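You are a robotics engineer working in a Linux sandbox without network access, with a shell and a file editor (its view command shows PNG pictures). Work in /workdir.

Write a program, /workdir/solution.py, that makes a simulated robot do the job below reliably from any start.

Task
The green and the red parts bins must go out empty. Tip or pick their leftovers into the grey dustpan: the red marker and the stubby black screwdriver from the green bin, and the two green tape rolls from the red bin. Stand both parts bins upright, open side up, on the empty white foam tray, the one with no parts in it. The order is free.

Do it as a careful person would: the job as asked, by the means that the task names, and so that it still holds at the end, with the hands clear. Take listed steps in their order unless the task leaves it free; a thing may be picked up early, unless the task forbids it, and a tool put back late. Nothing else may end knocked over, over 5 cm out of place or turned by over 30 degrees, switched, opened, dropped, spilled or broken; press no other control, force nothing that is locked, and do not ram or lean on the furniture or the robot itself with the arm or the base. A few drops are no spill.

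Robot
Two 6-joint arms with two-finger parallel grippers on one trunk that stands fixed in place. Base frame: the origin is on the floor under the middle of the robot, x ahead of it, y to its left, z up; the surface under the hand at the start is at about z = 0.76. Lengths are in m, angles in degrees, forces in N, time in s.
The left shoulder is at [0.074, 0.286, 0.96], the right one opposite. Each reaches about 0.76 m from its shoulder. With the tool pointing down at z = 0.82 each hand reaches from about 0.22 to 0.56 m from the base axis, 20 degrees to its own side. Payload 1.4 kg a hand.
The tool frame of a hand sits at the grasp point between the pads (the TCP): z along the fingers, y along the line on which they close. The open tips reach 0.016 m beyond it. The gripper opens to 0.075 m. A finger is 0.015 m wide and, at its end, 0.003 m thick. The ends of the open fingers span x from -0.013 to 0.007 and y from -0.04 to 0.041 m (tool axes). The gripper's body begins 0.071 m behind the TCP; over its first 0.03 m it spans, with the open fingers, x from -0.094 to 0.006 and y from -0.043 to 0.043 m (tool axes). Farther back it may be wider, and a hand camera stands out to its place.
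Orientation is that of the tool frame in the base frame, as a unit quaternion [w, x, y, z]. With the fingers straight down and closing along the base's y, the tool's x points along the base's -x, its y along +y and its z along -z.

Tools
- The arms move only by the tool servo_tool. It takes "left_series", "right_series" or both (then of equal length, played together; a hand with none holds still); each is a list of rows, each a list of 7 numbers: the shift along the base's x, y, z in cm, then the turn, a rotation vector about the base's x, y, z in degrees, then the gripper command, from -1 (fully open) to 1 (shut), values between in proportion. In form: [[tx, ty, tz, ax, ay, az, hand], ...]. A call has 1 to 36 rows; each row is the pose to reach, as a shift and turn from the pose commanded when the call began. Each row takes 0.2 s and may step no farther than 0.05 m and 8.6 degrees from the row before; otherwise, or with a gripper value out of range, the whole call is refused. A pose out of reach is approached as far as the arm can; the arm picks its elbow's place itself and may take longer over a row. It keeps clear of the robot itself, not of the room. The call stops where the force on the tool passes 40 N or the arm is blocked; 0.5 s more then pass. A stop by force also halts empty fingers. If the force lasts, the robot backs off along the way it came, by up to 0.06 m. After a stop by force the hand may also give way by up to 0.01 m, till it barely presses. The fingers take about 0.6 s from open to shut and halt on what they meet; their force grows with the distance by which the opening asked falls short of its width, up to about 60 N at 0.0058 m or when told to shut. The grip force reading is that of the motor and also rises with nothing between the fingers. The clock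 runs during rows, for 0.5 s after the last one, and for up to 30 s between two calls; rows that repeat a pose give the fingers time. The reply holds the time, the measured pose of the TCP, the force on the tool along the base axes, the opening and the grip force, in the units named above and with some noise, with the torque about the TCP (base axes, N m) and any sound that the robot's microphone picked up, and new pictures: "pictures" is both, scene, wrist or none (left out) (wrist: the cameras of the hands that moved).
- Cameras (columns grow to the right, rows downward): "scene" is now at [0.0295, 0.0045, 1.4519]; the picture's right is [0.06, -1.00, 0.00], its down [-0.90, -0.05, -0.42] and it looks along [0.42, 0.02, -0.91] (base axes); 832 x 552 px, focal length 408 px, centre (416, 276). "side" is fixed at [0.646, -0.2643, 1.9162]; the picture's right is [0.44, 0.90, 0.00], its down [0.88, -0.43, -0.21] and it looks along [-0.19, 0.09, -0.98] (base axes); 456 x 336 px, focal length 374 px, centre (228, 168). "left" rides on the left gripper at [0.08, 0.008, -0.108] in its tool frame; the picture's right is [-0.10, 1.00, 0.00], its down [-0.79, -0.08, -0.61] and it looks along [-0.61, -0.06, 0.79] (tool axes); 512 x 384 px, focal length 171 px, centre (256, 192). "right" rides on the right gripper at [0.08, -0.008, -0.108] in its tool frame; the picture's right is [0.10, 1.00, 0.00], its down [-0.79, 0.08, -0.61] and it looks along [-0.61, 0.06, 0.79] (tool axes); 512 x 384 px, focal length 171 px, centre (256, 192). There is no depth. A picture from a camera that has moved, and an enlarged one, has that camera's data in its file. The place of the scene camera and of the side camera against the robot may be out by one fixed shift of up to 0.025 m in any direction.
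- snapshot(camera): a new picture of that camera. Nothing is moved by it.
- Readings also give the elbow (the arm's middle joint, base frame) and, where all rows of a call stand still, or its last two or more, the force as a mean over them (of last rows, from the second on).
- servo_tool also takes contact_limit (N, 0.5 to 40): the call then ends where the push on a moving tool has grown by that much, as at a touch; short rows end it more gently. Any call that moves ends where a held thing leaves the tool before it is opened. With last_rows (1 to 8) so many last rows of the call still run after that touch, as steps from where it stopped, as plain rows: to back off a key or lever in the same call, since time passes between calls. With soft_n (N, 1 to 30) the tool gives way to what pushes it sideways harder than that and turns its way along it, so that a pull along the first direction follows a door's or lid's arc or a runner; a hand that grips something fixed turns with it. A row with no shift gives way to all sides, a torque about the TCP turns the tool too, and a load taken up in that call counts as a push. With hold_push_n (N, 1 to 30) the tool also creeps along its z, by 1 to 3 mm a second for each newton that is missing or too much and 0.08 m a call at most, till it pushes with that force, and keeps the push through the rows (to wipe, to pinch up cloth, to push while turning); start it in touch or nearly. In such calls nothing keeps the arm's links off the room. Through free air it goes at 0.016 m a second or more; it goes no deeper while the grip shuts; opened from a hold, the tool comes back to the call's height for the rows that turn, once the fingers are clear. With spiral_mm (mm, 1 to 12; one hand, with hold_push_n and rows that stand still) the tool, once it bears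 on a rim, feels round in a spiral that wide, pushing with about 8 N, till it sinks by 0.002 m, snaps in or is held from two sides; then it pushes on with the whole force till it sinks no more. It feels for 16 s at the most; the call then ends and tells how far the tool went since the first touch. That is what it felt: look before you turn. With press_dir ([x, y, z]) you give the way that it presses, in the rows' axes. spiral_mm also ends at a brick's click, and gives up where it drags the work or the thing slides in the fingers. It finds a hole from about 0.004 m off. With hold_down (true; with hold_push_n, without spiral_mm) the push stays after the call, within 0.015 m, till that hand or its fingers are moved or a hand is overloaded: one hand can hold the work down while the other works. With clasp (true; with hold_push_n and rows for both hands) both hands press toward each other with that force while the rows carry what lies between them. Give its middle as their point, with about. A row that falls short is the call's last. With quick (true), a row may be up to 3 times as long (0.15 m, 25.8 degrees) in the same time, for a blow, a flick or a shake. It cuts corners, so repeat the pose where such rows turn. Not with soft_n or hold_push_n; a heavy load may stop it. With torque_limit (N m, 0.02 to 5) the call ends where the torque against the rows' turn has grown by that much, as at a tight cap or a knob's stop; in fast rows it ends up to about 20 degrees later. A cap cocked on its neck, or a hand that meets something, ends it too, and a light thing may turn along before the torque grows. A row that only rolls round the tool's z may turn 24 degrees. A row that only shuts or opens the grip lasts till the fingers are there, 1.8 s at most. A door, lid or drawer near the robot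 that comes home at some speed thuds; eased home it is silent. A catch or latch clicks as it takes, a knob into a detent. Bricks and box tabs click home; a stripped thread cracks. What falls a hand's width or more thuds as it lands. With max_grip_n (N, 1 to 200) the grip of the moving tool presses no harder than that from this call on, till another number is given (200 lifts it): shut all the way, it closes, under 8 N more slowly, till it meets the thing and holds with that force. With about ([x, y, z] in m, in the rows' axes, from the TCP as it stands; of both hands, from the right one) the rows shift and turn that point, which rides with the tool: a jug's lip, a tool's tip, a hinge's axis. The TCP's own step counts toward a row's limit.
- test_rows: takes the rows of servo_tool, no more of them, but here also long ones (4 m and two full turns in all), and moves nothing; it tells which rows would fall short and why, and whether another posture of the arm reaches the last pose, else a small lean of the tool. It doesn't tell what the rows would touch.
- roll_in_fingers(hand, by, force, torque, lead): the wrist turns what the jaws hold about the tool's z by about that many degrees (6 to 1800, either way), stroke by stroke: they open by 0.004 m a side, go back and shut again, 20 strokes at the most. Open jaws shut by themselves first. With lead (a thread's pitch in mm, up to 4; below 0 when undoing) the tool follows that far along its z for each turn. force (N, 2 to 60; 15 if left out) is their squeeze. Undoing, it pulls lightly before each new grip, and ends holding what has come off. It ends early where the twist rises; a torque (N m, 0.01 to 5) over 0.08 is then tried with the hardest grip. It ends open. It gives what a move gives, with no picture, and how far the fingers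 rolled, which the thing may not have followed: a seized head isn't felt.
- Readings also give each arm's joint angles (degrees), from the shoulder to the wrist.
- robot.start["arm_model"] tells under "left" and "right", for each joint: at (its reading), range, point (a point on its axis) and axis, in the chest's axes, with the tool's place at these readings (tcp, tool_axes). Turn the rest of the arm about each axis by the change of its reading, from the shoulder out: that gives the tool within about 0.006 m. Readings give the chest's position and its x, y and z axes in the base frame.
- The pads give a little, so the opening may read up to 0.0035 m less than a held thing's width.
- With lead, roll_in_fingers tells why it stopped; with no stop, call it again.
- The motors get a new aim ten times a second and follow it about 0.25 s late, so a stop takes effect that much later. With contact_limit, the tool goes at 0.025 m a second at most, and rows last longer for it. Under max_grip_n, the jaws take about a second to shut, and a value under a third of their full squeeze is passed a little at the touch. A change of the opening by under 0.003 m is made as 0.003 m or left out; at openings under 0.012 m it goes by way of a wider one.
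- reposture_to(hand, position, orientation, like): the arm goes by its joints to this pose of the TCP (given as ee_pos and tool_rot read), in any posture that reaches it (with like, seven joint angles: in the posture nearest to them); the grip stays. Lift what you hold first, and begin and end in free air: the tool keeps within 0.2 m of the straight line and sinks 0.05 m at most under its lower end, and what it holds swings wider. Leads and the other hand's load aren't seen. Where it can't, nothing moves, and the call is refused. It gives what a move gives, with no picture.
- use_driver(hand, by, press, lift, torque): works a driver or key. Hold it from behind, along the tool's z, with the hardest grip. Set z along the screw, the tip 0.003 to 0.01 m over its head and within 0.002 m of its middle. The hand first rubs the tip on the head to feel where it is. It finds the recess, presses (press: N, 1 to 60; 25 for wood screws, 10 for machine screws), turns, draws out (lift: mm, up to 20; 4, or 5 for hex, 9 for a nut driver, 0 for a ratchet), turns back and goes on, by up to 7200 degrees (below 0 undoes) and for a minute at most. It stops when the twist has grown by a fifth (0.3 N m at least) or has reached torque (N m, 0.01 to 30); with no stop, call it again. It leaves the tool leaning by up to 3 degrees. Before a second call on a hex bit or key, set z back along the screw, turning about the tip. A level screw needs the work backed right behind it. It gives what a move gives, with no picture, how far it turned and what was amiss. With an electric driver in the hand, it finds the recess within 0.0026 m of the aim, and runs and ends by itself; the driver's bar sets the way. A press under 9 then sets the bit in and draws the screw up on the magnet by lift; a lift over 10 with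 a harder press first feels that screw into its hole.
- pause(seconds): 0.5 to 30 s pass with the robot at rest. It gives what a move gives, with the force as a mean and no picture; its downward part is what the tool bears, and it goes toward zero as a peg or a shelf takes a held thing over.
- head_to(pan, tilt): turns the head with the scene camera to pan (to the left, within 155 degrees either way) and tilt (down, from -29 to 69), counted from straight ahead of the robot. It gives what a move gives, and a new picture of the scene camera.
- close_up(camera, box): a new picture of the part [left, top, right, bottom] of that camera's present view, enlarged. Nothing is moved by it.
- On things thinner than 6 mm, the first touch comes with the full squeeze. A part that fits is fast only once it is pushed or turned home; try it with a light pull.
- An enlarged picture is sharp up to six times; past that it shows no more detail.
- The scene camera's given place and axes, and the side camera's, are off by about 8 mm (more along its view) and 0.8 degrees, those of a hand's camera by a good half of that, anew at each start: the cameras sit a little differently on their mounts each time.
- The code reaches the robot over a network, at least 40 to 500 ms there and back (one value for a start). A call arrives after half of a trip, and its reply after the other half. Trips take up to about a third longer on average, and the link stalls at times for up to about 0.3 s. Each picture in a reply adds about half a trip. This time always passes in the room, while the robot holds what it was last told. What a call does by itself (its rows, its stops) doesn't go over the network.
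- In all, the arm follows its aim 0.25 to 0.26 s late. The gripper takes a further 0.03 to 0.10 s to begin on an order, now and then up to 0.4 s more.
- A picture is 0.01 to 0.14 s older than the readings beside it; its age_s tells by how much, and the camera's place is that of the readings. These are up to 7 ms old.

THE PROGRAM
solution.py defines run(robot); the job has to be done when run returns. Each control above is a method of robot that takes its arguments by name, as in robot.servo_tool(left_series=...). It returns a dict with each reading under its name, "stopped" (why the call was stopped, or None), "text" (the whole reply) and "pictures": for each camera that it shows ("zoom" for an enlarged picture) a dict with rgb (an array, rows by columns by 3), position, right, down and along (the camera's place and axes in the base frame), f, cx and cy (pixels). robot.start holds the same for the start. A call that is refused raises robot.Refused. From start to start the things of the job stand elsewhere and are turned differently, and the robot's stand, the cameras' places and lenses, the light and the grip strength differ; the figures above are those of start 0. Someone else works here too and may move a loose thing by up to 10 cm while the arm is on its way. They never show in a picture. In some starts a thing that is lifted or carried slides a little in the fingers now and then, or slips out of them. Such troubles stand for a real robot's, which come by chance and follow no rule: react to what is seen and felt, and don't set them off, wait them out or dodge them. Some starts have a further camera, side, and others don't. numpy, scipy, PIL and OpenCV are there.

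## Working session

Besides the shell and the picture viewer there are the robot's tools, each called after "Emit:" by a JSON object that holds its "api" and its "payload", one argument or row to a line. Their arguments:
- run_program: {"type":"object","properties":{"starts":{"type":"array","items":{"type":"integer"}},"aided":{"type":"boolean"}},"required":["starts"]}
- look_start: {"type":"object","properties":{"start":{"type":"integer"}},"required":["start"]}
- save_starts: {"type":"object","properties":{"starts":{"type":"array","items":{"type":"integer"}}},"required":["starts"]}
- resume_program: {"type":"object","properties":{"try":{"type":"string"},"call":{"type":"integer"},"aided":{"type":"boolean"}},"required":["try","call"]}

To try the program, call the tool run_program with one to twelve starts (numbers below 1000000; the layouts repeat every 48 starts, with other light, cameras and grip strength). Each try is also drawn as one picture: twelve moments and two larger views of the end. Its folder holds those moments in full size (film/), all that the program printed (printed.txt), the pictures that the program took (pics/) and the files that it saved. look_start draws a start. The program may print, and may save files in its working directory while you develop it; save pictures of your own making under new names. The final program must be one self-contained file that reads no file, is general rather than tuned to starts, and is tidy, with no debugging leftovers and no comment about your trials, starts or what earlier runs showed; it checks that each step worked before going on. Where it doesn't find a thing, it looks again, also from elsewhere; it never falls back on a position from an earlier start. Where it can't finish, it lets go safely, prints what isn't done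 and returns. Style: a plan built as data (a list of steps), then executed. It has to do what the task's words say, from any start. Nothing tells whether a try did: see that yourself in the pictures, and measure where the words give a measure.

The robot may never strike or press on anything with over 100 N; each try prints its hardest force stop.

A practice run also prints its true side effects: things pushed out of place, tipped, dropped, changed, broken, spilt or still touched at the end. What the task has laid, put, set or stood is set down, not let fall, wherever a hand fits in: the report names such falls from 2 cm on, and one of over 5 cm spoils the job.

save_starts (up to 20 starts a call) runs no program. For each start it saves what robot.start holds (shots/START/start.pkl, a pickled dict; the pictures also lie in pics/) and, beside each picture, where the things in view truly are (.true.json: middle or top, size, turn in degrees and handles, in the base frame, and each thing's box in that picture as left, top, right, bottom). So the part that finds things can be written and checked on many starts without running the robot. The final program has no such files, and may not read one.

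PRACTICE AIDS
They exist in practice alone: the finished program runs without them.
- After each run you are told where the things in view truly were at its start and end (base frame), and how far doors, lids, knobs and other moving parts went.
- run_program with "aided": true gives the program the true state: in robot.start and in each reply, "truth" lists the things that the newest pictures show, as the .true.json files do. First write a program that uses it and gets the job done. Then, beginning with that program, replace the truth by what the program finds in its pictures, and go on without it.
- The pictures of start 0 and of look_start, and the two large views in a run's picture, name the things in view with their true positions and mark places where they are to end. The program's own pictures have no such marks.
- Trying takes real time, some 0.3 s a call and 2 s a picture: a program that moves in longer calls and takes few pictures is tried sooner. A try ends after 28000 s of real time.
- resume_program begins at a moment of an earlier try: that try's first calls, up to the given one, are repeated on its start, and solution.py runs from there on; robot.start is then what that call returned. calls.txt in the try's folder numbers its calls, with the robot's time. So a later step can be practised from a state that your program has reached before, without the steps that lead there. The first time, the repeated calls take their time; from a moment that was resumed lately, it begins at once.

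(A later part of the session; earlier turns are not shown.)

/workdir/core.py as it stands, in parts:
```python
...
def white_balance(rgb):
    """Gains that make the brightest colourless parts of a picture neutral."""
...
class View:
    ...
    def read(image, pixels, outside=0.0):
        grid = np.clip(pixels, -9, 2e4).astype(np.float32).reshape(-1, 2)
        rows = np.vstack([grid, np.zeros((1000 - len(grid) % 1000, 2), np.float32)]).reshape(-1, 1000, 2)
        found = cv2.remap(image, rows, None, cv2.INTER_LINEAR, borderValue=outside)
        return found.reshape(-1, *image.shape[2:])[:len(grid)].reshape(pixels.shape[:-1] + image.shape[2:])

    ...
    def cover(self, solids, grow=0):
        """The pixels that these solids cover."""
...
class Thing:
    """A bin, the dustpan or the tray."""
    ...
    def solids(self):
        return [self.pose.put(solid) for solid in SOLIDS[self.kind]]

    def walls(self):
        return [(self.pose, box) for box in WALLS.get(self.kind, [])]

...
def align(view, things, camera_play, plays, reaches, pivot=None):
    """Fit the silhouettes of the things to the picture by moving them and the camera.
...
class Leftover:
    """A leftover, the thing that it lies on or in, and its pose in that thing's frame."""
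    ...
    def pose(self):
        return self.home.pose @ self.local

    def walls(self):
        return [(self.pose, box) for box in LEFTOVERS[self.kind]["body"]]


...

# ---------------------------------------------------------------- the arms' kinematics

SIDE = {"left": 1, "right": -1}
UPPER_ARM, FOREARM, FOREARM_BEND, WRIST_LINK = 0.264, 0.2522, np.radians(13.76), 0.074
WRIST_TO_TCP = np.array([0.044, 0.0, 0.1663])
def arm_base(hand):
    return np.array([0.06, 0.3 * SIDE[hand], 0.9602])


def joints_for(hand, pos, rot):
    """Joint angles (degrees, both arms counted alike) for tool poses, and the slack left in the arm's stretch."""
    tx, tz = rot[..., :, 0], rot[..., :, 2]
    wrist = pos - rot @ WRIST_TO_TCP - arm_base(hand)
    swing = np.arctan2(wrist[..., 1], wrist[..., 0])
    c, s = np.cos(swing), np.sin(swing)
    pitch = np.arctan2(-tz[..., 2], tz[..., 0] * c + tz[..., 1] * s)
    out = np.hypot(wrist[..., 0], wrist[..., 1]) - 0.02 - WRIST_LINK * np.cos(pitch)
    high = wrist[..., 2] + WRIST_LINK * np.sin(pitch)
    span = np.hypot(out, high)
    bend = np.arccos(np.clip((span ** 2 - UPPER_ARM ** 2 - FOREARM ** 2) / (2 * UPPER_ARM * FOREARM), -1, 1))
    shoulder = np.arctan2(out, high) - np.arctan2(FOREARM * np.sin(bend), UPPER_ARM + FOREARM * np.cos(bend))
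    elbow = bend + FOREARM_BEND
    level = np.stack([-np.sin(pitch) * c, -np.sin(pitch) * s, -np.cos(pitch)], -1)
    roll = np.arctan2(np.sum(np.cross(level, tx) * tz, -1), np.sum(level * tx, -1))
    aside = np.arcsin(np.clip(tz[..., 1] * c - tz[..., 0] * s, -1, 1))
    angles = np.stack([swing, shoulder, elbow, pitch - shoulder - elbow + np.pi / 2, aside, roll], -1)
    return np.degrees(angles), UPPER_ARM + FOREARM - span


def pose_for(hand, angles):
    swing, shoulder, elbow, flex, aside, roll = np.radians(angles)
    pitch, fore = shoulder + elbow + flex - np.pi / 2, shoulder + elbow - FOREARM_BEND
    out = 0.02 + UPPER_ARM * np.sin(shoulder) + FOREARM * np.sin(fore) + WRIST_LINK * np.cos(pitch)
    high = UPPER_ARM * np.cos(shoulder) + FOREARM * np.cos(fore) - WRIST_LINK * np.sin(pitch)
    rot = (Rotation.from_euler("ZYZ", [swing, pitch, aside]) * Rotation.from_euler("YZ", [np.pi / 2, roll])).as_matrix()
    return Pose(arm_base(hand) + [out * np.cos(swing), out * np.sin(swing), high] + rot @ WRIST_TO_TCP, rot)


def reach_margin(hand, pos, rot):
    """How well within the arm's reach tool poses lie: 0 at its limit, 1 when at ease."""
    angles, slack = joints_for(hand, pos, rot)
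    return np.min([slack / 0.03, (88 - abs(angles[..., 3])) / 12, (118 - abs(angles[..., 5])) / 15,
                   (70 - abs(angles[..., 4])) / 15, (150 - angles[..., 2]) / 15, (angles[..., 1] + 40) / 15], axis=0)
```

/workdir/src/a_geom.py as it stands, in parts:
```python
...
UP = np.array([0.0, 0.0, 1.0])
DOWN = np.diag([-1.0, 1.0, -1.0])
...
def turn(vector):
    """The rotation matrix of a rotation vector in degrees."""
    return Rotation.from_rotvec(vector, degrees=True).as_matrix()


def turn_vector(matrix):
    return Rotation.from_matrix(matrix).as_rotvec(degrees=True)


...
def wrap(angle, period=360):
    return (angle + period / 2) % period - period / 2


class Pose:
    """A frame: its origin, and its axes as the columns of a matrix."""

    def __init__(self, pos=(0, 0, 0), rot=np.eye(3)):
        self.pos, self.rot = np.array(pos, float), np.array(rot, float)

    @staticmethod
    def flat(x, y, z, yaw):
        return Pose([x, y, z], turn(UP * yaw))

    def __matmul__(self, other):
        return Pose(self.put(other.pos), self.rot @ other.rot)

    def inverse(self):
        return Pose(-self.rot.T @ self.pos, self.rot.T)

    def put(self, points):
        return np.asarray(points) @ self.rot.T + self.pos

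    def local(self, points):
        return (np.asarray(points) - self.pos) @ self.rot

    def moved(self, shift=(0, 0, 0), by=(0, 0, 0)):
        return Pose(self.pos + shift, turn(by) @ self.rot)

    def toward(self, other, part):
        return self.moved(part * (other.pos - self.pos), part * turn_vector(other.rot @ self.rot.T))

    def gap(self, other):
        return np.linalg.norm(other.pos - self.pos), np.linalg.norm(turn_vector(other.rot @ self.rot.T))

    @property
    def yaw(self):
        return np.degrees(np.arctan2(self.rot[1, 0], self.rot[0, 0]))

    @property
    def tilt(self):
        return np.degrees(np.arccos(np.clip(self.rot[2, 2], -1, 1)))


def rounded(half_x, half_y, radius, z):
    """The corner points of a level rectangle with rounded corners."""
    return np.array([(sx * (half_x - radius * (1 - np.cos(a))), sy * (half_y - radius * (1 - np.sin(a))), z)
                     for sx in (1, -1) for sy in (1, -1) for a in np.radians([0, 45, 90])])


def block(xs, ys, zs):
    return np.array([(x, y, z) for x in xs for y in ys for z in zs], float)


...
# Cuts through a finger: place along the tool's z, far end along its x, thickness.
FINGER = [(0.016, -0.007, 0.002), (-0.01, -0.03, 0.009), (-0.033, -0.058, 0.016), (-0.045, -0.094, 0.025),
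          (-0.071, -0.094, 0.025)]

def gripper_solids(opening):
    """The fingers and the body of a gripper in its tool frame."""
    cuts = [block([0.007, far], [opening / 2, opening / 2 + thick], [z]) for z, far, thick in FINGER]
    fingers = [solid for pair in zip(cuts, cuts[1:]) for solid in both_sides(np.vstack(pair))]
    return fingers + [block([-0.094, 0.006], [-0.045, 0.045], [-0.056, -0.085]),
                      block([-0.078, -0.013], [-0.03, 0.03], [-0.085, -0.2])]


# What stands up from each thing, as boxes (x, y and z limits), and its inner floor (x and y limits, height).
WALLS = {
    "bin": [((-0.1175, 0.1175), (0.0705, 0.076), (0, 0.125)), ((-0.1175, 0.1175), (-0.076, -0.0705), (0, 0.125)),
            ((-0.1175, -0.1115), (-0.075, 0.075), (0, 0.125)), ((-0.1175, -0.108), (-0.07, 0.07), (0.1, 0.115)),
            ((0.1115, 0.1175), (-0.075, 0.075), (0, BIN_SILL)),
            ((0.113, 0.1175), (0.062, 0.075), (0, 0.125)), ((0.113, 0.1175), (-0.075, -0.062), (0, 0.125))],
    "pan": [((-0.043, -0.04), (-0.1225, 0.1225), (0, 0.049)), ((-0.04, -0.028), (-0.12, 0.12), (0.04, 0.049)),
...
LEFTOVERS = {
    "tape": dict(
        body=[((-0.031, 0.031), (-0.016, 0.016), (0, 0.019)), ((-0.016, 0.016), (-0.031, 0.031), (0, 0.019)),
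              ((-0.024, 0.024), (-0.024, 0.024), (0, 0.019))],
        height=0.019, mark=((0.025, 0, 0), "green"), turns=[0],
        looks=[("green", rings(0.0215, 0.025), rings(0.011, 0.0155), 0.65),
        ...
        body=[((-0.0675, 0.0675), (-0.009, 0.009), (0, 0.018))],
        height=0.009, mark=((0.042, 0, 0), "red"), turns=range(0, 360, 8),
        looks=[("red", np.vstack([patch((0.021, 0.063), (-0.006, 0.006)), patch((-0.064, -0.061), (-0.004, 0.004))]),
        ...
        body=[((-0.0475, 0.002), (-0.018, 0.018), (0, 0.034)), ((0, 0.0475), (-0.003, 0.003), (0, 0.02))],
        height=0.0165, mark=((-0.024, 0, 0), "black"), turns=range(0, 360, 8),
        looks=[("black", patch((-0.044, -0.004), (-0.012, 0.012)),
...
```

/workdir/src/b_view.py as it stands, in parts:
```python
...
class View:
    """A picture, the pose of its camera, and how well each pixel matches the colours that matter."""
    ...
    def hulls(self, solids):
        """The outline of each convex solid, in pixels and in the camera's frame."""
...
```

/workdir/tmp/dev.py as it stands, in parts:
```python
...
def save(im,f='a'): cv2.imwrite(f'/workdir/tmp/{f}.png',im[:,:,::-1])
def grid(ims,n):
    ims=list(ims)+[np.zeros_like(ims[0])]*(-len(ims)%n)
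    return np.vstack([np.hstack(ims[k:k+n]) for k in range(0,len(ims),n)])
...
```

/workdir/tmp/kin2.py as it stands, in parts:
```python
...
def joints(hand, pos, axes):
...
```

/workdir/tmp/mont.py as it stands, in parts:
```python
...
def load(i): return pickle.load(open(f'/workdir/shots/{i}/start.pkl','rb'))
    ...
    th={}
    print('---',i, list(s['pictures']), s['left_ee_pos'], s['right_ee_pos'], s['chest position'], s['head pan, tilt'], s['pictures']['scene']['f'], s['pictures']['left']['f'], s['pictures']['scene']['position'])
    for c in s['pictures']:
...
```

View /workdir/tmp/a.png

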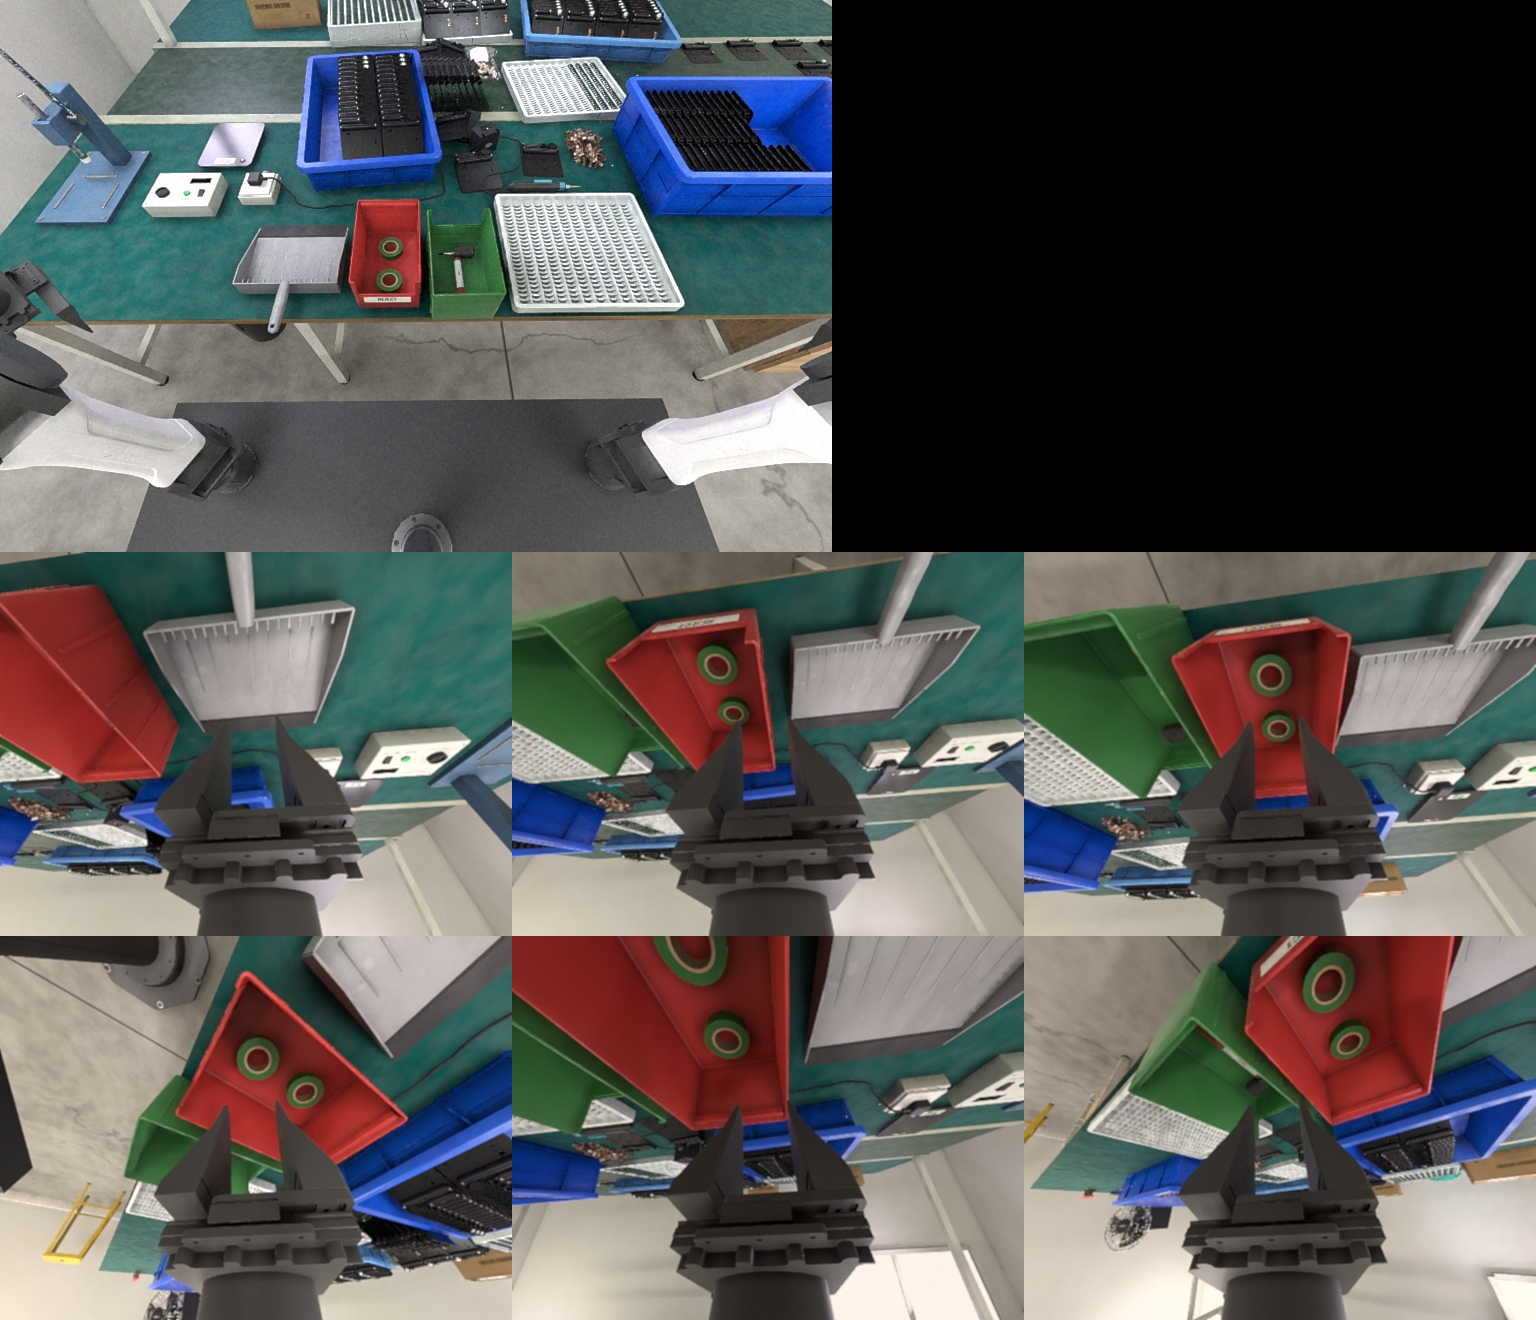

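```bash
cd /workdir && python3 - <<'E'
import re
s=open('src/a_geom.py').read()
old=s[s.index('class Pose:'):s.index('def rounded(')]
new='''class Pose:
    """A frame (or an array of frames): its origin, and its axes as the columns of a matrix."""

    def __init__(self, pos=(0, 0, 0), rot=np.eye(3)):
        self.pos, self.rot = np.array(pos, float), np.array(rot, float)

    @staticmethod
    def flat(x, y, z, yaw):
        return Pose(np.stack(np.broadcast_arrays(x, y, z), -1), turn(np.multiply.outer(yaw, UP)))

    def __getitem__(self, index):
        return Pose(self.pos[index], self.rot[index])

    def __matmul__(self, other):
        return Pose(self.pos + (self.rot @ other.pos[..., None])[..., 0], self.rot @ other.rot)

    def inverse(self):
        back = np.swapaxes(self.rot, -1, -2)
        return Pose(-(back @ self.pos[..., None])[..., 0], back)

    def put(self, points):
        return np.asarray(points) @ np.swapaxes(self.rot, -1, -2) + (self.pos if self.pos.ndim == 1 else self.pos[:, None])

    def local(self, points):
        return (np.asarray(points) - self.pos) @ self.rot

    def moved(self, shift=(0, 0, 0), by=(0, 0, 0)):
        return Pose(self.pos + shift, turn(by) @ self.rot)

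    def at_height(self, z):
        return Pose(self.pos * [1, 1, 0] + np.multiply.outer(z, UP), self.rot)

    def toward(self, other, part):
        return self.moved(np.multiply.outer(part, other.pos - self.pos),
                          np.multiply.outer(part, turn_vector(other.rot @ self.rot.T)))

    def gap(self, other):
        return np.linalg.norm(other.pos - self.pos), np.linalg.norm(turn_vector(other.rot @ self.rot.T))

    @property
    def yaw(self):
        return np.degrees(np.arctan2(self.rot[..., 1, 0], self.rot[..., 0, 0]))

    @property
    def tilt(self):
        return np.degrees(np.arccos(np.clip(self.rot[..., 2, 2], -1, 1)))


def combinations(*choices):
    """Every combination of the choices, as one array for each."""
    return [grid.ravel() for grid in np.meshgrid(*choices, indexing="ij")]


'''
s=s.replace(old,new)
s=s.replace('''                      block([-0.078, -0.013], [-0.03, 0.03], [-0.085, -0.2])]
''','''                      block([-0.078, -0.013], [-0.03, 0.03], [-0.085, -0.2])]


def camera_solids(hand):
    """The hand camera and its stalk in the tool frame."""
    y = 0.008 if hand == "left" else -0.008
    return [block([0.069, 0.1], [y - 0.0125, y + 0.0125], [-0.13, -0.102]),
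            block([-0.015, 0.069], [y - 0.008, y + 0.008], [-0.124, -0.115])]
''')
open('src/a_geom.py','w').write(s)
E
cat > src/d_plan.py <<'E'


# ---------------------------------------------------------------- planning

def edge_points(solids, step=0.007):
    """Points along the edges of eight-cornered solids."""
    points = []
    for solid in solids:
        for a, b in ((a, a | bit) for a in range(8) for bit in (1, 2, 4) if not a & bit):
            points.append(np.linspace(solid[a], solid[b], int(np.linalg.norm(solid[b] - solid[a]) / step) + 2))
    return np.unique(np.round(np.vstack(points) / 0.002), axis=0) * 0.002


def clearance(poses, points, walls, far=0.03):
    """For each pose of a body, the distance from its points to the nearest wall; walls reach down to the bench."""
    room = np.full(len(poses.pos), far)
    size = np.linalg.norm(points, axis=1).max() + far
    for frame, (xs, ys, zs) in walls:
        local = frame.inverse() @ poses
        low, high = np.array([xs[0], ys[0], -9]), np.array([xs[1], ys[1], zs[1]])
        near = np.linalg.norm(local.pos - np.clip(local.pos, low, high), axis=1) < size
        if near.any():
            cloud = local.rot[near].astype(np.float32) @ points.T.astype(np.float32)
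            cloud += (local.pos[near] - (low + high) / 2).astype(np.float32)[..., None]
            cloud = np.maximum(abs(cloud) - ((high - low) / 2).astype(np.float32)[:, None], 0)
            room[near] = np.minimum(room[near], np.sqrt(np.einsum("nip,nip->np", cloud, cloud).min(1)))
    return room


def hand_clearance(hand, poses, openings, walls):
    room = np.zeros(len(openings))
    for opening in np.unique(openings):
        points = edge_points(gripper_solids(opening) + camera_solids(hand))
        room[openings == opening] = clearance(poses[openings == opening], points, walls)
    return room


def risk(room):
    """The cost of passing a thing at this distance."""
    return 4 * np.exp(-room / 0.004) + 50 * (room < 0.003)


def strain(margin):
    """The cost of working this near to the limit of the arm's reach."""
    return 1.5 * (1 - np.clip(margin, 0, 1)) ** 2 + 50 * (margin < 0.1)


def tool_axes(yaw, tilt, lean=0):
    """The tool pointing down, then tilted about its closing line, leaned sideways and turned about the vertical."""
    angles = np.stack(np.broadcast_arrays(yaw, lean, np.negative(tilt)), -1)
    return Rotation.from_euler("ZXY", angles, degrees=True).as_matrix() @ DOWN


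def both_ways(skews):
    return np.concatenate([np.array(skews), np.array(skews) + 180])


TILTS = np.arange(-10, 46, 5)
GRIPS = {
    "tape": dict(along=[0], yaw=np.arange(0, 360, 10), lean=[0], opening=[0.075], shift=[-0.004, 0, 0.004]),
    "marker": dict(along=[0], yaw=both_ways([-20, -10, 0, 10, 20]), lean=[-10, 0, 10], opening=[0.032, 0.046],
                   shift=[-0.03, -0.015, 0, 0.015, 0.03]),
    "screwdriver": dict(along=[-0.023], yaw=both_ways([-30, -20, -10, 0, 10, 20, 30]), lean=[-20, -10, 0, 10, 20],
                        opening=[0.05, 0.06], shift=[-0.01, 0, 0.01])}


def leftover_grips(hand, item, walls):
    """Ways to pinch a leftover: tool poses in its frame, openings and costs."""
    ways, model = GRIPS[item.kind], LEFTOVERS[item.kind]
    along, yaw, lean, opening, shift, tilt = combinations(*ways.values(), TILTS)
    rot = tool_axes(yaw, tilt, lean)
    round_one = item.kind == "tape"
    line = turn(yaw[:, None] * UP * round_one)[:, :, 0]
    height = model["middle"]
    pos = np.outer(along, [1, 0, 0]) + shift[:, None] * line + UP * height
    pos -= rot @ [-0.003 - 0.2 * (height - 0.009), 0, 0.007 - (height - 0.009)]
    tips = np.min([(rot @ [x, 0, 0.016])[:, 2] for x in (-0.007, 0.007)], axis=0) - abs(rot[:, 2, 1]) * opening / 2
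    poses = Pose(pos - rot[:, :, 2] * ((pos[:, 2] + tips - 0.002) / rot[:, 2, 2])[:, None], rot)
    skew = 0 if round_one else abs(wrap(yaw, 180))
    fit = (opening - model["width"] / np.cos(np.radians(skew)) - 0.022 * np.tan(np.radians(skew))) / 2
    cost = 0.5 * risk(fit) + (skew / 40) ** 2 + (lean / 30) ** 2 + ((tilt - 15) / 60) ** 2 + 0.2 * (shift / shift.max()) ** 2
    keep = cost < 10
    poses, opening = poses[keep], opening[keep]
    room = hand_clearance(hand, item.pose @ poses, opening, walls)
    return poses, opening, cost[keep] + risk(room), room
E
python3 - <<'E'
s=open('/workdir/src/a_geom.py').read()
s=s.replace('height=0.019, mark','width=0.062, middle=0.009, height=0.019, mark').replace('height=0.009, mark','width=0.018, middle=0.009, height=0.009, mark').replace('height=0.0165, mark','width=0.034, middle=0.0165, height=0.0165, mark')
open('/workdir/src/a_geom.py','w').write(s)
E
cat src/[a-y]_*.py > core.py
cat > tmp/p1.py <<'E'
from dev import *
import time
b=Thing('g','bin','green',Pose.flat(0,0,0,0))
items={'tape1':Leftover('tape',b,Pose.flat(.05,0,.004,0),1,1),'tape2':Leftover('tape',b,Pose.flat(-.05,0,.004,0),1,1),
 'marker':Leftover('marker',b,Pose.flat(-.02,0,.004,0),1,1),'sd':Leftover('screwdriver',b,Pose.flat(.065,0,.004,90),1,1)}
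for k,it in items.items():
    t0=time.time(); poses,op,cost,room=leftover_grips('left',it,b.walls()); W=it.pose@poses
    ang=Rotation.from_matrix(W.rot@DOWN).as_euler('ZXY',degrees=True).round()
    print(k,len(cost),'%.1fs'%(time.time()-t0),(cost<10).sum())
    for y in np.unique(ang[:,0]):
        m=np.where((ang[:,0]==y)&(cost<5))[0]
        if len(m)==0: continue
        s=''
        for t in np.unique(-ang[m,2]):
            j=m[-ang[m,2]==t]; j=j[np.argmin(cost[j])]
            s+=f' t{t:.0f}:{cost[j]:.1f}/{room[j]*1000:.0f}'+(f'l{ang[j,1]:.0f}' if ang[j,1] else '')
        if y>=0 or k=='sd': print('  yaw',y,s)
E
cd tmp && python3 p1.py
```

```text
tape1 1296 0.1s 31
  yaw -0.0  t25:1.8/4
  yaw 180.0  t-10:1.0/9 t-5:1.0/9 t-0:0.9/9 t5:0.9/9 t10:0.9/9 t15:0.9/9 t20:0.9/9 t25:0.9/9 t30:0.9/9 t35:1.2/9 t40:2.6/3
tape2 1296 0.1s 18
  yaw -0.0  t-10:1.0/9 t-5:1.6/5 t-0:1.3/8 t5:0.9/9 t10:1.5/6
  yaw 180.0  t25:2.3/4 t30:1.0/8
marker 2880 0.2s 521
  yaw 0.0  t-10:0.3/18 t-5:0.3/16 t-0:0.6/11 t5:0.8/9 t10:1.3/6l10 t15:1.6/5l10 t20:2.1/3l10
  yaw 10.0  t-10:0.8/10l10 t-5:0.8/9l10 t0:1.1/7l10 t5:0.9/8 t10:1.5/6l10 t15:2.3/3l10
  yaw 20.0  t-0:2.0/4l10 t10:2.2/4l10
  yaw 160.0  t35:2.6/3 t40:2.4/4
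  yaw 170.0  t-10:1.6/5 t-5:1.0/9l-10 t-0:1.1/7 t5:0.7/8 t10:0.6/9 t15:0.5/10 t20:0.4/12 t25:0.5/13 t30:0.7/11 t35:0.7/12 t40:0.7/12 t45:0.9/11
  yaw 180.0  t-10:0.6/12 t-5:0.4/19 t-0:0.3/23 t5:0.2/17 t10:0.1/23 t15:0.1/23 t20:0.1/16 t25:0.3/13 t30:0.4/15 t35:0.4/17 t40:0.5/19 t45:0.6/17
sd 3600 0.2s 71
  yaw 70.0  t10:3.0/3l-20
  yaw 80.0  t5:1.6/7l-20 t10:1.8/4l-10 t15:1.6/5l-10
  yaw 90.0  t-5:1.7/6l-20 t-0:1.1/9l-10 t5:0.9/8l-10 t10:1.0/6l-10 t15:1.3/5l-10 t20:1.5/5l-10
  yaw 100.0  t-5:2.4/5l-20 t0:1.3/10l-20 t5:1.6/7l-10 t10:1.5/6l-20 t15:2.2/4l-10
```

```bash
cd /workdir && ls runs/003_start0/pics runs/004_start0/pics runs/005_start4/pics | grep png | tr '\n' ' '; cat runs/003_start0/solution.py | tail -30; cat tmp/fing.py
```

```text
000_left.png 000_right.png 000_scene.png 000_side.png 001_left.png 001_right.png 001_scene.png 002_scene.png 000_left.png 000_right.png 000_scene.png 000_side.png 002_scene.png 003_zoom.png 004_zoom.png 005_zoom.png 006_zoom.png 009_left.png 009_scene.png 010_zoom.png 012_left.png 012_scene.png 013_zoom.png 000_left.png 000_right.png 000_scene.png 000_side.png 002_scene.png 003_zoom.png 004_right.png 005_zoom.png 006_right.png 008_zoom.png 009_right.png 010_right.png 011_right.png 011_scene.png 012_right.png 012_scene.png 013_right.png 013_scene.png 014_right.png 014_scene.png 015_zoom.png 016_right.png 016_scene.png 017_zoom.png 018_right.png 018_scene.png 019_right.png 019_scene.png 020_right.png 020_scene.png 021_right.png 021_scene.png     def rows(s,h,p,Rm,n=None):
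        p0,R0=s.pose(h); d=np.array(p)-p0; w=Rot.from_matrix(Rm@R0.T).as_rotvec(degrees=True)
        m=int(max(1,np.ceil(np.linalg.norm(d)/0.04),np.ceil(np.linalg.norm(w)/8)))
        if n is None: return m
        return [[*(d*100*k/n),*(w*k/n),s.g[h]] for k in range(1,n+1)]
    def go(s,pictures='none',kw={},**t):
        n=max(s.rows(h,*v) for h,v in t.items())
        s.last=s.r.servo_tool(**{h+'_series':s.rows(h,*v,n) for h,v in t.items()},pictures=pictures,**kw)
        s.log.append(s.last)
        for h,v in t.items():
            p,Rm=s.pose(h)
            print(h,'err mm',np.round((p-v[0])*1000,1),'deg',np.round(Rot.from_matrix(Rm@v[1].T).as_rotvec(degrees=True),1),s.last[h+'_joint angles'],s.last[h+'_contact_force'],s.last['stopped'])
        return s.last
    def keep(s,x):
        s.log.append(x); return x
    def save(s): pickle.dump(s.log,open('log.pkl','wb'))
def run(robot):
    r=R(robot)
    r.go(left=([0.25,0.50,1.05],rot([0,0,1],40)@DOWN),right=([0.25,-0.55,1.05],rot([0,0,1],-40)@DOWN),pictures='both')
    print(r.last['text'])
    x=r.keep(robot.head_to(pan=0,tilt=58)); print(x['text']); print(x.keys()); print(x.get('truth'))
    p=x['pictures']['scene']
    def px(P):
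        d=np.array(P)-p['position']; return np.array([d@p['right'],d@p['down']])/(d@p['along'])*p['f']+[p['cx'],p['cy']]
    for t in x['truth'] if isinstance(x['truth'],list) else x['truth']['things']:
        if t['name'] in('dustpan','green parts bin','red reject bin','side base tray') and 'box' in t:
            b=t['box']
            z=r.keep(robot.close_up(camera='scene',box=[max(0,b[0]-10),max(0,b[1]-10),min(832,b[2]+10),min(552,b[3]+10)]))
            print(z['text']); print({k:(v if k!='rgb' else v.shape) for k,v in z['pictures']['zoom'].items()})
    r.save()
import sys; sys.path.insert(0,'/workdir/tmp')
from lib0 import *
import cv2, json
rows=[]
for h in('left','right'):
    ims=[]
    for i in (0,4,8,18):
        s=pickle.load(open(f'/workdir/shots/{i}/start.pkl','rb')); p=s['pictures'][h]
        P=np.array(s[h+'_ee_pos']); Rm=q2R(s[h+'_tool_rot'])
        print(h,(Rm.T@(p['position']-P)).round(4),(np.array([p['right'],p['down'],p['along']])@Rm).round(3).tolist())
        im=cv2.resize(((p['rgb'][150:384,130:364]/255.)**0.6*255).astype('uint8'),None,fx=2,fy=2,interpolation=cv2.INTER_CUBIC)
        for sg in(1,-1):
            for poly in ([(.007,.0375,.016),(-.007,.0375,.016),(-.06,.0375,-.035),(-.094,.0375,-.045),(-.094,.0375,-.056),(.007,.0375,-.056)],[(.007,.0375,.016),(.007,.0405,.016),(.007,.0475,-.015),(.007,.0555,-.035),(.007,.0625,-.045),(.007,.0625,-.056)]):
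                q=(px(p,(np.array(poly)*[1,sg,1])@Rm.T+P)-[130,150])*2
                cv2.polylines(im,[np.int32(q)],False,(255,255,0),1)
        ims.append(im)
    rows.append(np.hstack(ims))
cv2.imwrite('/workdir/tmp/a.png',np.vstack(rows)[:,:,::-1])
```

```bash
cd /workdir/tmp && cat > g1.py <<'E'
from dev import *
def q2R(q): return Rotation.from_quat([*q[1:],q[0]]).as_matrix()
L=pickle.load(open('../runs/004_start0/log.pkl','rb'))
ims=[]
for i,x in enumerate(L):
    if 'zoom' in x.get('pictures',{}) and i>=8:
        p=x['pictures']['zoom']; v=View(p,np.ones(3))
        y=L[i-1]; tool=Pose(y['left_ee_pos'],q2R(y['left_tool_rot']))
        im=((p['rgb']/255.)**.6*255).astype('uint8')
        print(i,im.shape,p['f'],tool.pos,tool.rot.round(2),y['left_width'])
        im2=im.copy()
        for px,_ in v.hulls([tool.put(s) for s in gripper_solids(y['left_width'])+camera_solids('left')]):
            cv2.polylines(im2,[np.int32(px)],True,(255,255,0),1)
        ims+= [cv2.resize(im2,(800,int(800*im.shape[0]/im.shape[1])))]
h=max(i.shape[0] for i in ims)
save(np.hstack([np.vstack([i,np.zeros((h-i.shape[0],800,3),'uint8')]) for i in ims]))
E
python3 g1.py
```

```text
8 (552, 832, 3) 879.1 [ 0.302 -0.071  1.077] [[-0.83  0.56  0.01]
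 [-0.    0.01 -1.  ]
 [-0.56 -0.83 -0.01]] 0.075
11 (552, 832, 3) 879.1 [ 0.302 -0.071  1.079] [[ 0.56  0.83 -0.  ]
 [-0.   -0.   -1.  ]
 [-0.83  0.56  0.  ]] 0.075
```

View /workdir/tmp/a.png

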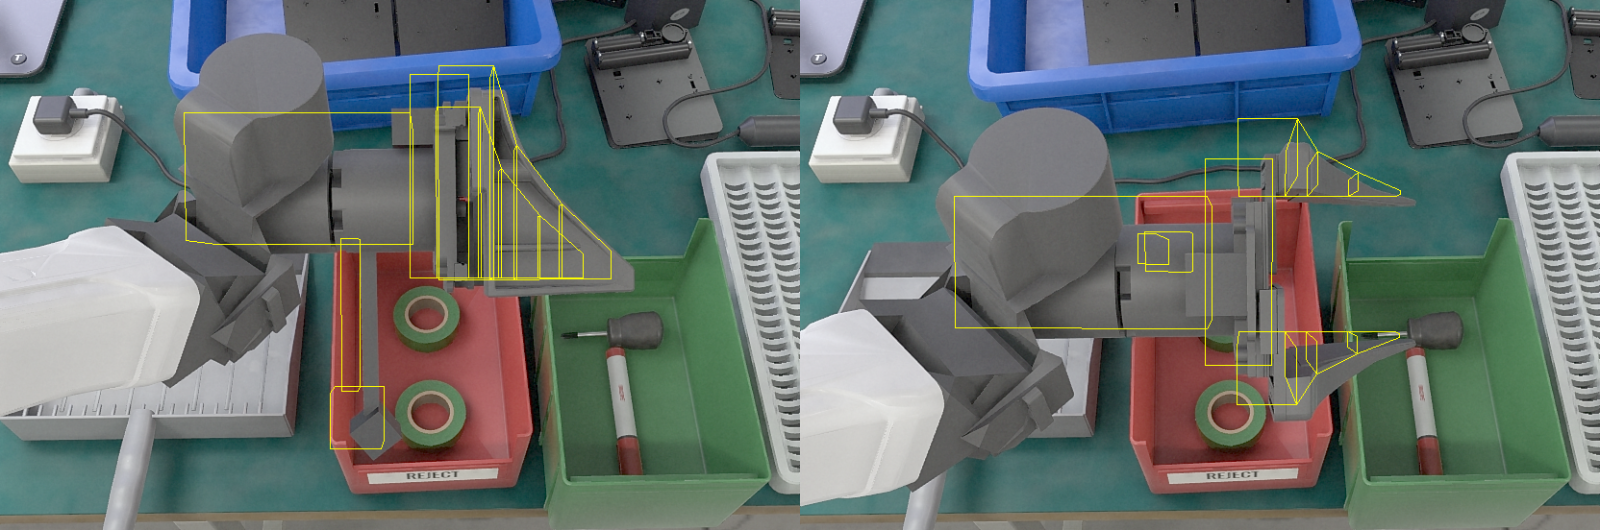

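```bash
cd /workdir && python3 - <<'E'
s=open('src/a_geom.py').read()
old=s[s.index('def camera_solids'):s.index('# What stands up')]
new='''def camera_solids(hand):
    """The hand camera and its stalk in the tool frame."""
    y = 0.008 if hand == "left" else -0.008
    return [Pose([0.08, y, -0.108], turn([0, -37.6, 0])).put(block([-0.011, 0.011], [-0.0125, 0.0125], [-0.021, 0])),
            block([-0.015, 0.075], [y - 0.008, y + 0.008], [-0.124, -0.115])]


'''
s=s.replace(old,new)
open('src/a_geom.py','w').write(s)
E
cat src/[a-y]_*.py > core.py; cd tmp; python3 p1.py; cat > g2.py <<'E'
from dev import *
def q2R(q): return Rotation.from_quat([*q[1:],q[0]]).as_matrix()
L=pickle.load(open('../runs/004_start0/log.pkl','rb'))
ims=[]
for i,sh in ((8,[-.006,-.0105,0]),(11,[-.003,-.008,-.003])):
        x=L[i]; p=x['pictures']['zoom']; v=View(p,np.ones(3))
        y=L[i-1]; tool=Pose(y['left_ee_pos'],q2R(y['left_tool_rot'])).moved(sh)
        im=cv2.resize(((p['rgb']/255.)**.5*255).astype('uint8'),None,fx=2,fy=2,interpolation=cv2.INTER_CUBIC)
        for px,_ in v.hulls([tool.put(s) for s in gripper_solids(y['left_width'])+camera_solids('left')]):
            cv2.polylines(im,[np.int32(px*2+.5)],True,(255,255,0),1)
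        ims+= [im[100:1000,600:1400]]
save(np.hstack(ims))
E
python3 g2.py
```

```text
tape1 1296 0.1s 33
  yaw -0.0  t25:1.7/5 t30:1.7/5
  yaw 180.0  t-10:1.0/9 t-5:1.0/9 t-0:0.9/9 t5:0.9/9 t10:0.9/9 t15:0.9/9 t20:0.9/9 t25:0.9/9 t30:0.9/9 t35:1.2/9 t40:2.6/3
tape2 1296 0.1s 21
  yaw -0.0  t-10:1.0/9 t-5:1.0/9 t-0:0.9/9 t5:0.9/8 t10:1.5/5 t15:2.2/4
  yaw 180.0  t25:2.3/4 t30:1.1/7 t35:2.4/4
marker 2880 0.1s 578
  yaw 0.0  t-10:0.2/23 t-5:0.2/20 t-0:0.5/13 t5:0.8/8 t10:1.3/6l10 t15:1.7/4l10
  yaw 10.0  t-10:0.8/10l10 t-5:0.8/9l10 t0:0.9/7 t5:0.9/8 t10:1.4/5 t15:2.1/4l10
  yaw 20.0  t-0:2.0/4l10 t5:1.6/6l10 t10:2.2/4l10
  yaw 160.0  t30:1.7/6 t35:1.8/6 t40:2.4/4
  yaw 170.0  t-10:1.6/5 t-5:1.0/9l-10 t-0:1.1/7 t5:0.7/8 t10:0.6/9 t15:0.5/10 t20:0.4/12 t25:0.5/10 t30:0.5/14 t35:0.6/13 t40:0.7/12 t45:0.9/11
  yaw 180.0  t-10:0.6/12 t-5:0.4/19 t-0:0.3/23 t5:0.2/17 t10:0.1/23 t15:0.1/23 t20:0.1/21 t25:0.2/14 t30:0.3/23 t35:0.3/14 t40:0.5/20 t45:0.6/16
sd 3600 0.2s 71
  yaw 80.0  t5:1.6/7l-20 t10:1.8/4l-10 t15:1.6/5l-10
  yaw 90.0  t-5:1.7/6l-20 t-0:1.1/9l-10 t5:0.9/8l-10 t10:1.0/7l-10 t15:1.3/5l-10 t20:1.5/5l-10
  yaw 100.0  t-5:2.4/5l-20 t0:1.3/10l-20 t5:1.6/7l-10 t10:1.4/6l-20 t15:2.2/4l-10
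```

View /workdir/tmp/a.png

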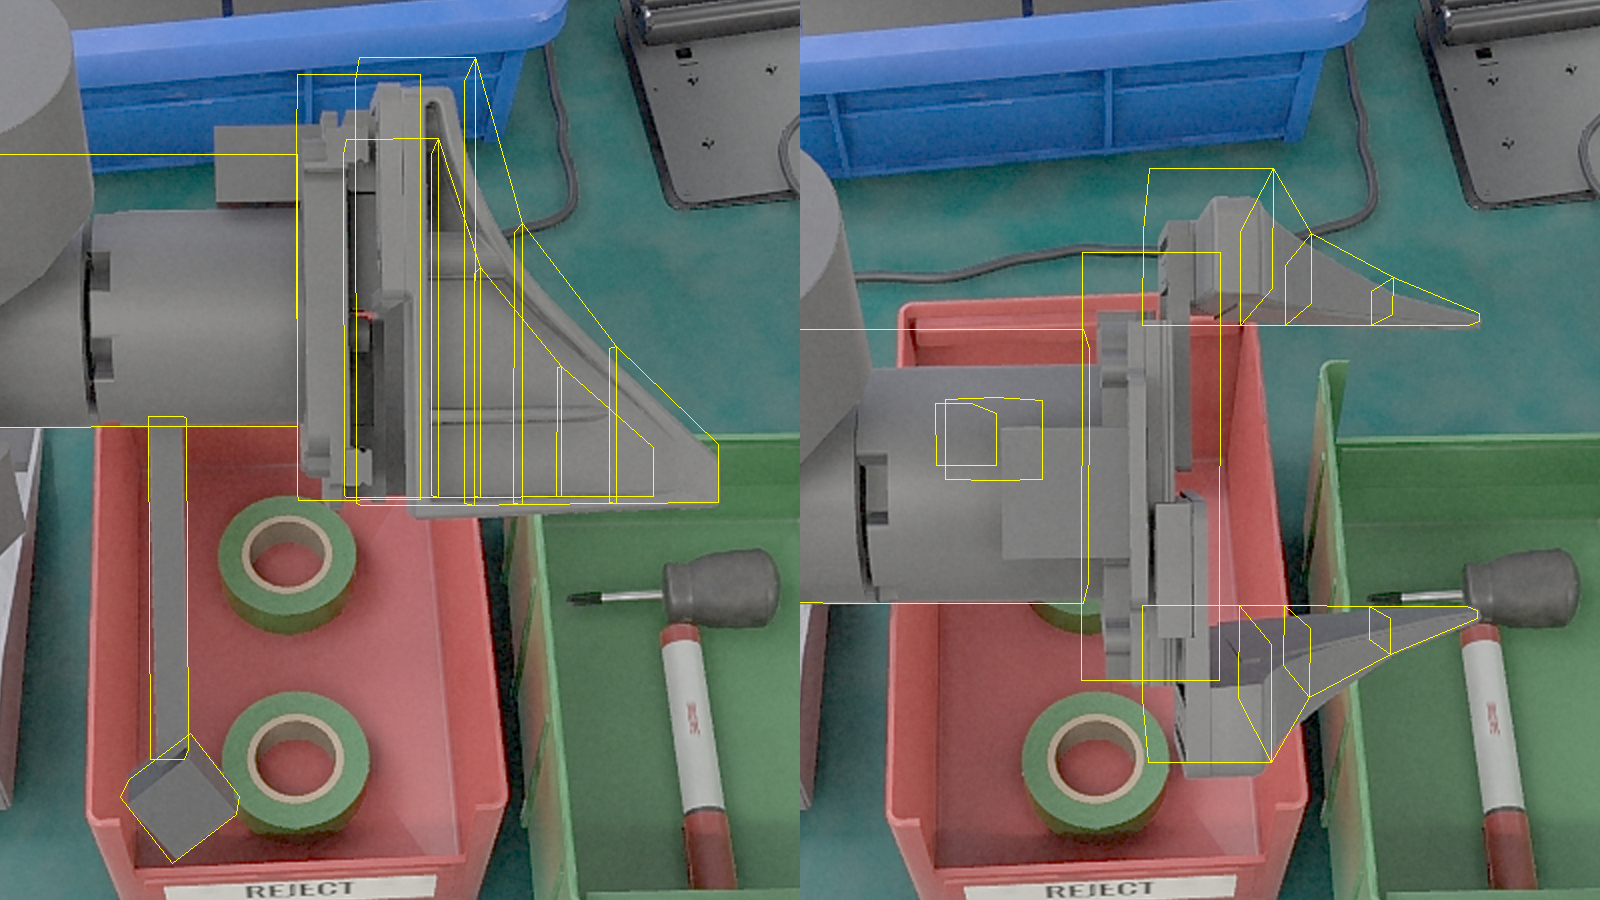

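```bash
cd /workdir && python3 - <<'E'
s=open('src/a_geom.py').read()
s=s.replace('''(-0.045, -0.094, 0.025),
          (-0.071, -0.094, 0.025)]''','''(-0.046, -0.091, 0.025),
          (-0.064, -0.091, 0.025)]''')
s=s.replace("block([-0.094, 0.006], [-0.045, 0.045], [-0.056, -0.085])","block([-0.093, 0.006], [-0.044, 0.044], [-0.056, -0.1])")
open('src/a_geom.py','w').write(s)
s=open('src/c_kin.py').read()
s=s[:s.index('def pose_for')]+'''def pose_for(hand, angles):
    swing, shoulder, elbow, flex, aside, roll = np.radians(angles)
    pitch, fore = shoulder + elbow + flex - np.pi / 2, shoulder + elbow - FOREARM_BEND
    out = 0.02 + UPPER_ARM * np.sin(shoulder) + FOREARM * np.sin(fore) + WRIST_LINK * np.cos(pitch)
    high = UPPER_ARM * np.cos(shoulder) + FOREARM * np.cos(fore) - WRIST_LINK * np.sin(pitch)
    rot = (Rotation.from_euler("ZYZ", [swing, pitch, aside]) * Rotation.from_euler("YZ", [np.pi / 2, roll])).as_matrix()
    return Pose(arm_base(hand) + [out * np.cos(swing), out * np.sin(swing), high] + rot @ WRIST_TO_TCP, rot)


def reach_margin(hand, poses):
    """How well within the arm's reach tool poses lie: 0 at its limit, 1 when at ease."""
    angles, slack = joints_for(hand, poses)
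    return np.min([slack / 0.03, (88 - abs(angles[..., 3])) / 12, (118 - abs(angles[..., 5])) / 15,
                   (70 - abs(angles[..., 4])) / 15, (150 - angles[..., 2]) / 15, (angles[..., 1] + 40) / 15], axis=0)


class Trouble(Exception):
    """Something did not go as planned: the step has to begin again with a new look."""


class Arm:
    """One arm. Its poses are those in the frame of the things: the readings plus the error last seen by its camera."""

    FRICTION = np.array([0.15, 0.45, 0.45, 0.25, 0.25, 0.25])
    RAISED = np.array([0, 8, 88, 72, 0, 0])
    WIDEST = 0.075

    def __init__(self, robot, hand):
        self.robot, self.hand, self.reply = robot, hand, robot.start
        self.shift, self.twist, self.lead = np.zeros(3), np.zeros(3), np.zeros(6)
        self.opening = self.WIDEST
        picture = robot.start["pictures"][hand]
        self.gains = white_balance(picture["rgb"])
        view = View(picture, self.gains)
        view.pose = self.read.inverse() @ view.pose
        view.hidden[int(0.64 * view.shape[0]):] = 1
        align(view, [Thing("fingertips", "fingertips", "black", Pose())], [0.005] * 3 + [0.45] * 3, [np.zeros(6)],
              [14, 10, 7, 5, 3, 3])
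        self.mount = view.pose

    @property
    def read(self):
        w, x, y, z = self.reply[self.hand + "_tool_rot"]
        return Pose(self.reply[self.hand + "_ee_pos"], Rotation.from_quat([x, y, z, w]).as_matrix())

    @property
    def pose(self):
        return self.read.moved(self.shift, self.twist)

    @property
    def angles(self):
        return joints_for(self.hand, self.read)[0]

    @property
    def width(self):
        return self.reply[self.hand + "_width"]

    def as_read(self, poses):
        return poses.moved(-self.shift, -self.twist)

    def margin(self, poses):
        return reach_margin(self.hand, self.as_read(poses))

    def locate(self, pose):
        """Take it that the tool truly is at this pose."""
        self.shift, self.twist = pose.pos - self.read.pos, turn_vector(pose.rot @ self.read.rot.T)

    def view(self):
        self.reply = self.robot.snapshot(camera=self.hand)
        view = View(self.reply["pictures"][self.hand], self.gains)
        view.pose = self.mount
        view.hidden = view.cover(gripper_solids(self.width), 3)
        view.pose = self.pose @ self.mount
        return view

    def order(self, rows, **options):
        series = [[*map(float, row), float(1 - 2 * self.opening / self.WIDEST)] for row in rows]
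        self.reply = self.robot.servo_tool(**{self.hand + "_series": series}, **options)
        return self.reply["stopped"]

    def follow(self, path, **options):
        """Run through joint angles, each joint led by its friction. Tells why the arm stopped, if it did."""
        for first in range(0, len(path), 36):
            at, rows = self.angles, []
            start = pose_for(self.hand, at + self.lead)
            for angles in path[first:first + 36]:
                self.lead, at = np.clip(self.lead + 4 * (angles - at), -self.FRICTION, self.FRICTION), angles
                pose = pose_for(self.hand, angles + self.lead)
                rows.append([*100 * (pose.pos - start.pos), *turn_vector(pose.rot @ start.rot.T)])
            stopped = self.order(rows, **options)
            if stopped:
                return stopped

    def line(self, goals, step):
        """The joint angles along straight lines through the goals."""
        path, start = [], self.pose
        for goal in goals:
            distance, angle = start.gap(goal)
            count = int(max(distance / step, angle / (200 * step))) + 1
            poses = start.toward(goal, np.arange(1, count + 1) / count)
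            if self.margin(poses[-1]) < -0.02:
                raise Trouble("a pose is out of reach")
            path += list(joints_for(self.hand, self.as_read(poses))[0])
            start = goal
        return path

    def run(self, path):
        stopped = self.follow(path + path[-1:])
        if stopped:
            raise Trouble(f"the {self.hand} arm stopped: {stopped}")

    def glide(self, *goals, step=0.02):
        self.run(self.line(goals, step))

    def settle(self, goal, step=0.02):
        """Go straight to a pose and correct what the soft joints leave of the way."""
        for _ in range(4):
            distance, angle = self.pose.gap(goal)
            if distance > 0.0017 or angle > 0.8:
                self.glide(goal, step=step)
        print("   settle", np.round(self.pose.pos - goal.pos, 4), round(self.pose.gap(goal)[1], 1))  # DEV

    def lower(self, goal, force=9):
        """Go down to a pose by feel. Tells how far above it something stopped the hand."""
        for _ in range(4):
            height = self.pose.pos[2]
            stopped = self.follow(self.line([goal], 0.005), contact_limit=force)
            print("   lower", stopped, np.round(self.pose.pos - goal.pos, 4), self.reply[self.hand + "_contact_force"])  # DEV
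            if not stopped or height - self.pose.pos[2] < 0.004 or self.pose.pos[2] - goal.pos[2] < 0.006:
                break
        return self.pose.pos[2] - goal.pos[2]

    def swing(self, *stations):
        """Go through free air by the joints."""
        path, start = [], self.angles
        for angles in stations:
            count = int(max(abs(angles - start) @ [1, 1, 1, 0.7, 0.7, 0] / 3.2, abs(angles - start).sum() / 6.5)) + 1
            path += list(np.linspace(start, angles, count + 1)[1:])
            start = angles
        self.run(path)

    def raised(self, swing):
        return self.RAISED + [swing, 0, 0, 0, 0, 0]

    def travel(self, goal, opening):
        """Go to a pose above the things, by way of a raised and drawn-in posture if it is far."""
        self.opening, angles = opening, joints_for(self.hand, self.as_read(goal))[0]
        if self.pose.gap(goal)[0] > 0.1:
            self.swing(self.raised(self.angles[0]), self.raised(angles[0]), angles)
        else:
            self.glide(goal)

    def park(self):
        parked = self.raised(50 * SIDE[self.hand])
        if abs(self.angles - parked).max() > 5:
            self.swing(self.raised(self.angles[0]), parked)

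    def grip(self, opening, force=200):
        self.opening = min(opening, self.WIDEST)
        self.order([np.zeros(6)] * (3 if opening else 7), max_grip_n=force)
'''
s=s.replace("def joints_for(hand, pos, rot):","def joints_for(hand, poses):").replace('''    tx, tz = rot[..., :, 0], rot[..., :, 2]
    wrist = pos - rot @ WRIST_TO_TCP - arm_base(hand)''','''    tx, tz = poses.rot[..., :, 0], poses.rot[..., :, 2]
    wrist = poses.pos - poses.rot @ WRIST_TO_TCP - arm_base(hand)''').replace("the arms' kinematics","the arms")
open('src/c_kin.py','w').write(s)
E
cat src/[a-y]_*.py > core.py; cd tmp; python3 - <<'E'
from dev import *
for h in SIDE:
    p=pose_for(h,Arm.RAISED+[50*SIDE[h],0,0,0,0,0]); print(p.pos,p.rot[:,2],reach_margin(h,p))
p=pose_for('left',Arm.RAISED); print(p.pos)
E
python3 p1.py | head -6
```

```text
[0.262 0.54  1.011] [ 0.134  0.159 -0.978] 1.3333333333333333
[ 0.262 -0.54   1.011] [ 0.134 -0.159 -0.978] 1.3333333333333333
[0.374 0.3   1.011]
tape1 1296 0.1s 36
  yaw -0.0  t20:2.4/3 t25:1.1/7 t30:1.7/5
  yaw 180.0  t-10:1.0/9 t-5:1.0/9 t-0:0.9/9 t5:0.9/9 t10:0.9/9 t15:0.9/9 t20:0.9/9 t25:0.9/9 t30:0.9/9 t35:1.1/8 t40:1.8/5
tape2 1296 0.1s 21
  yaw -0.0  t-10:1.0/9 t-5:1.0/9 t-0:0.9/9 t5:0.9/8 t10:1.5/5 t15:2.2/4
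  yaw 180.0  t25:1.5/6 t30:1.1/7 t35:2.4/4
```

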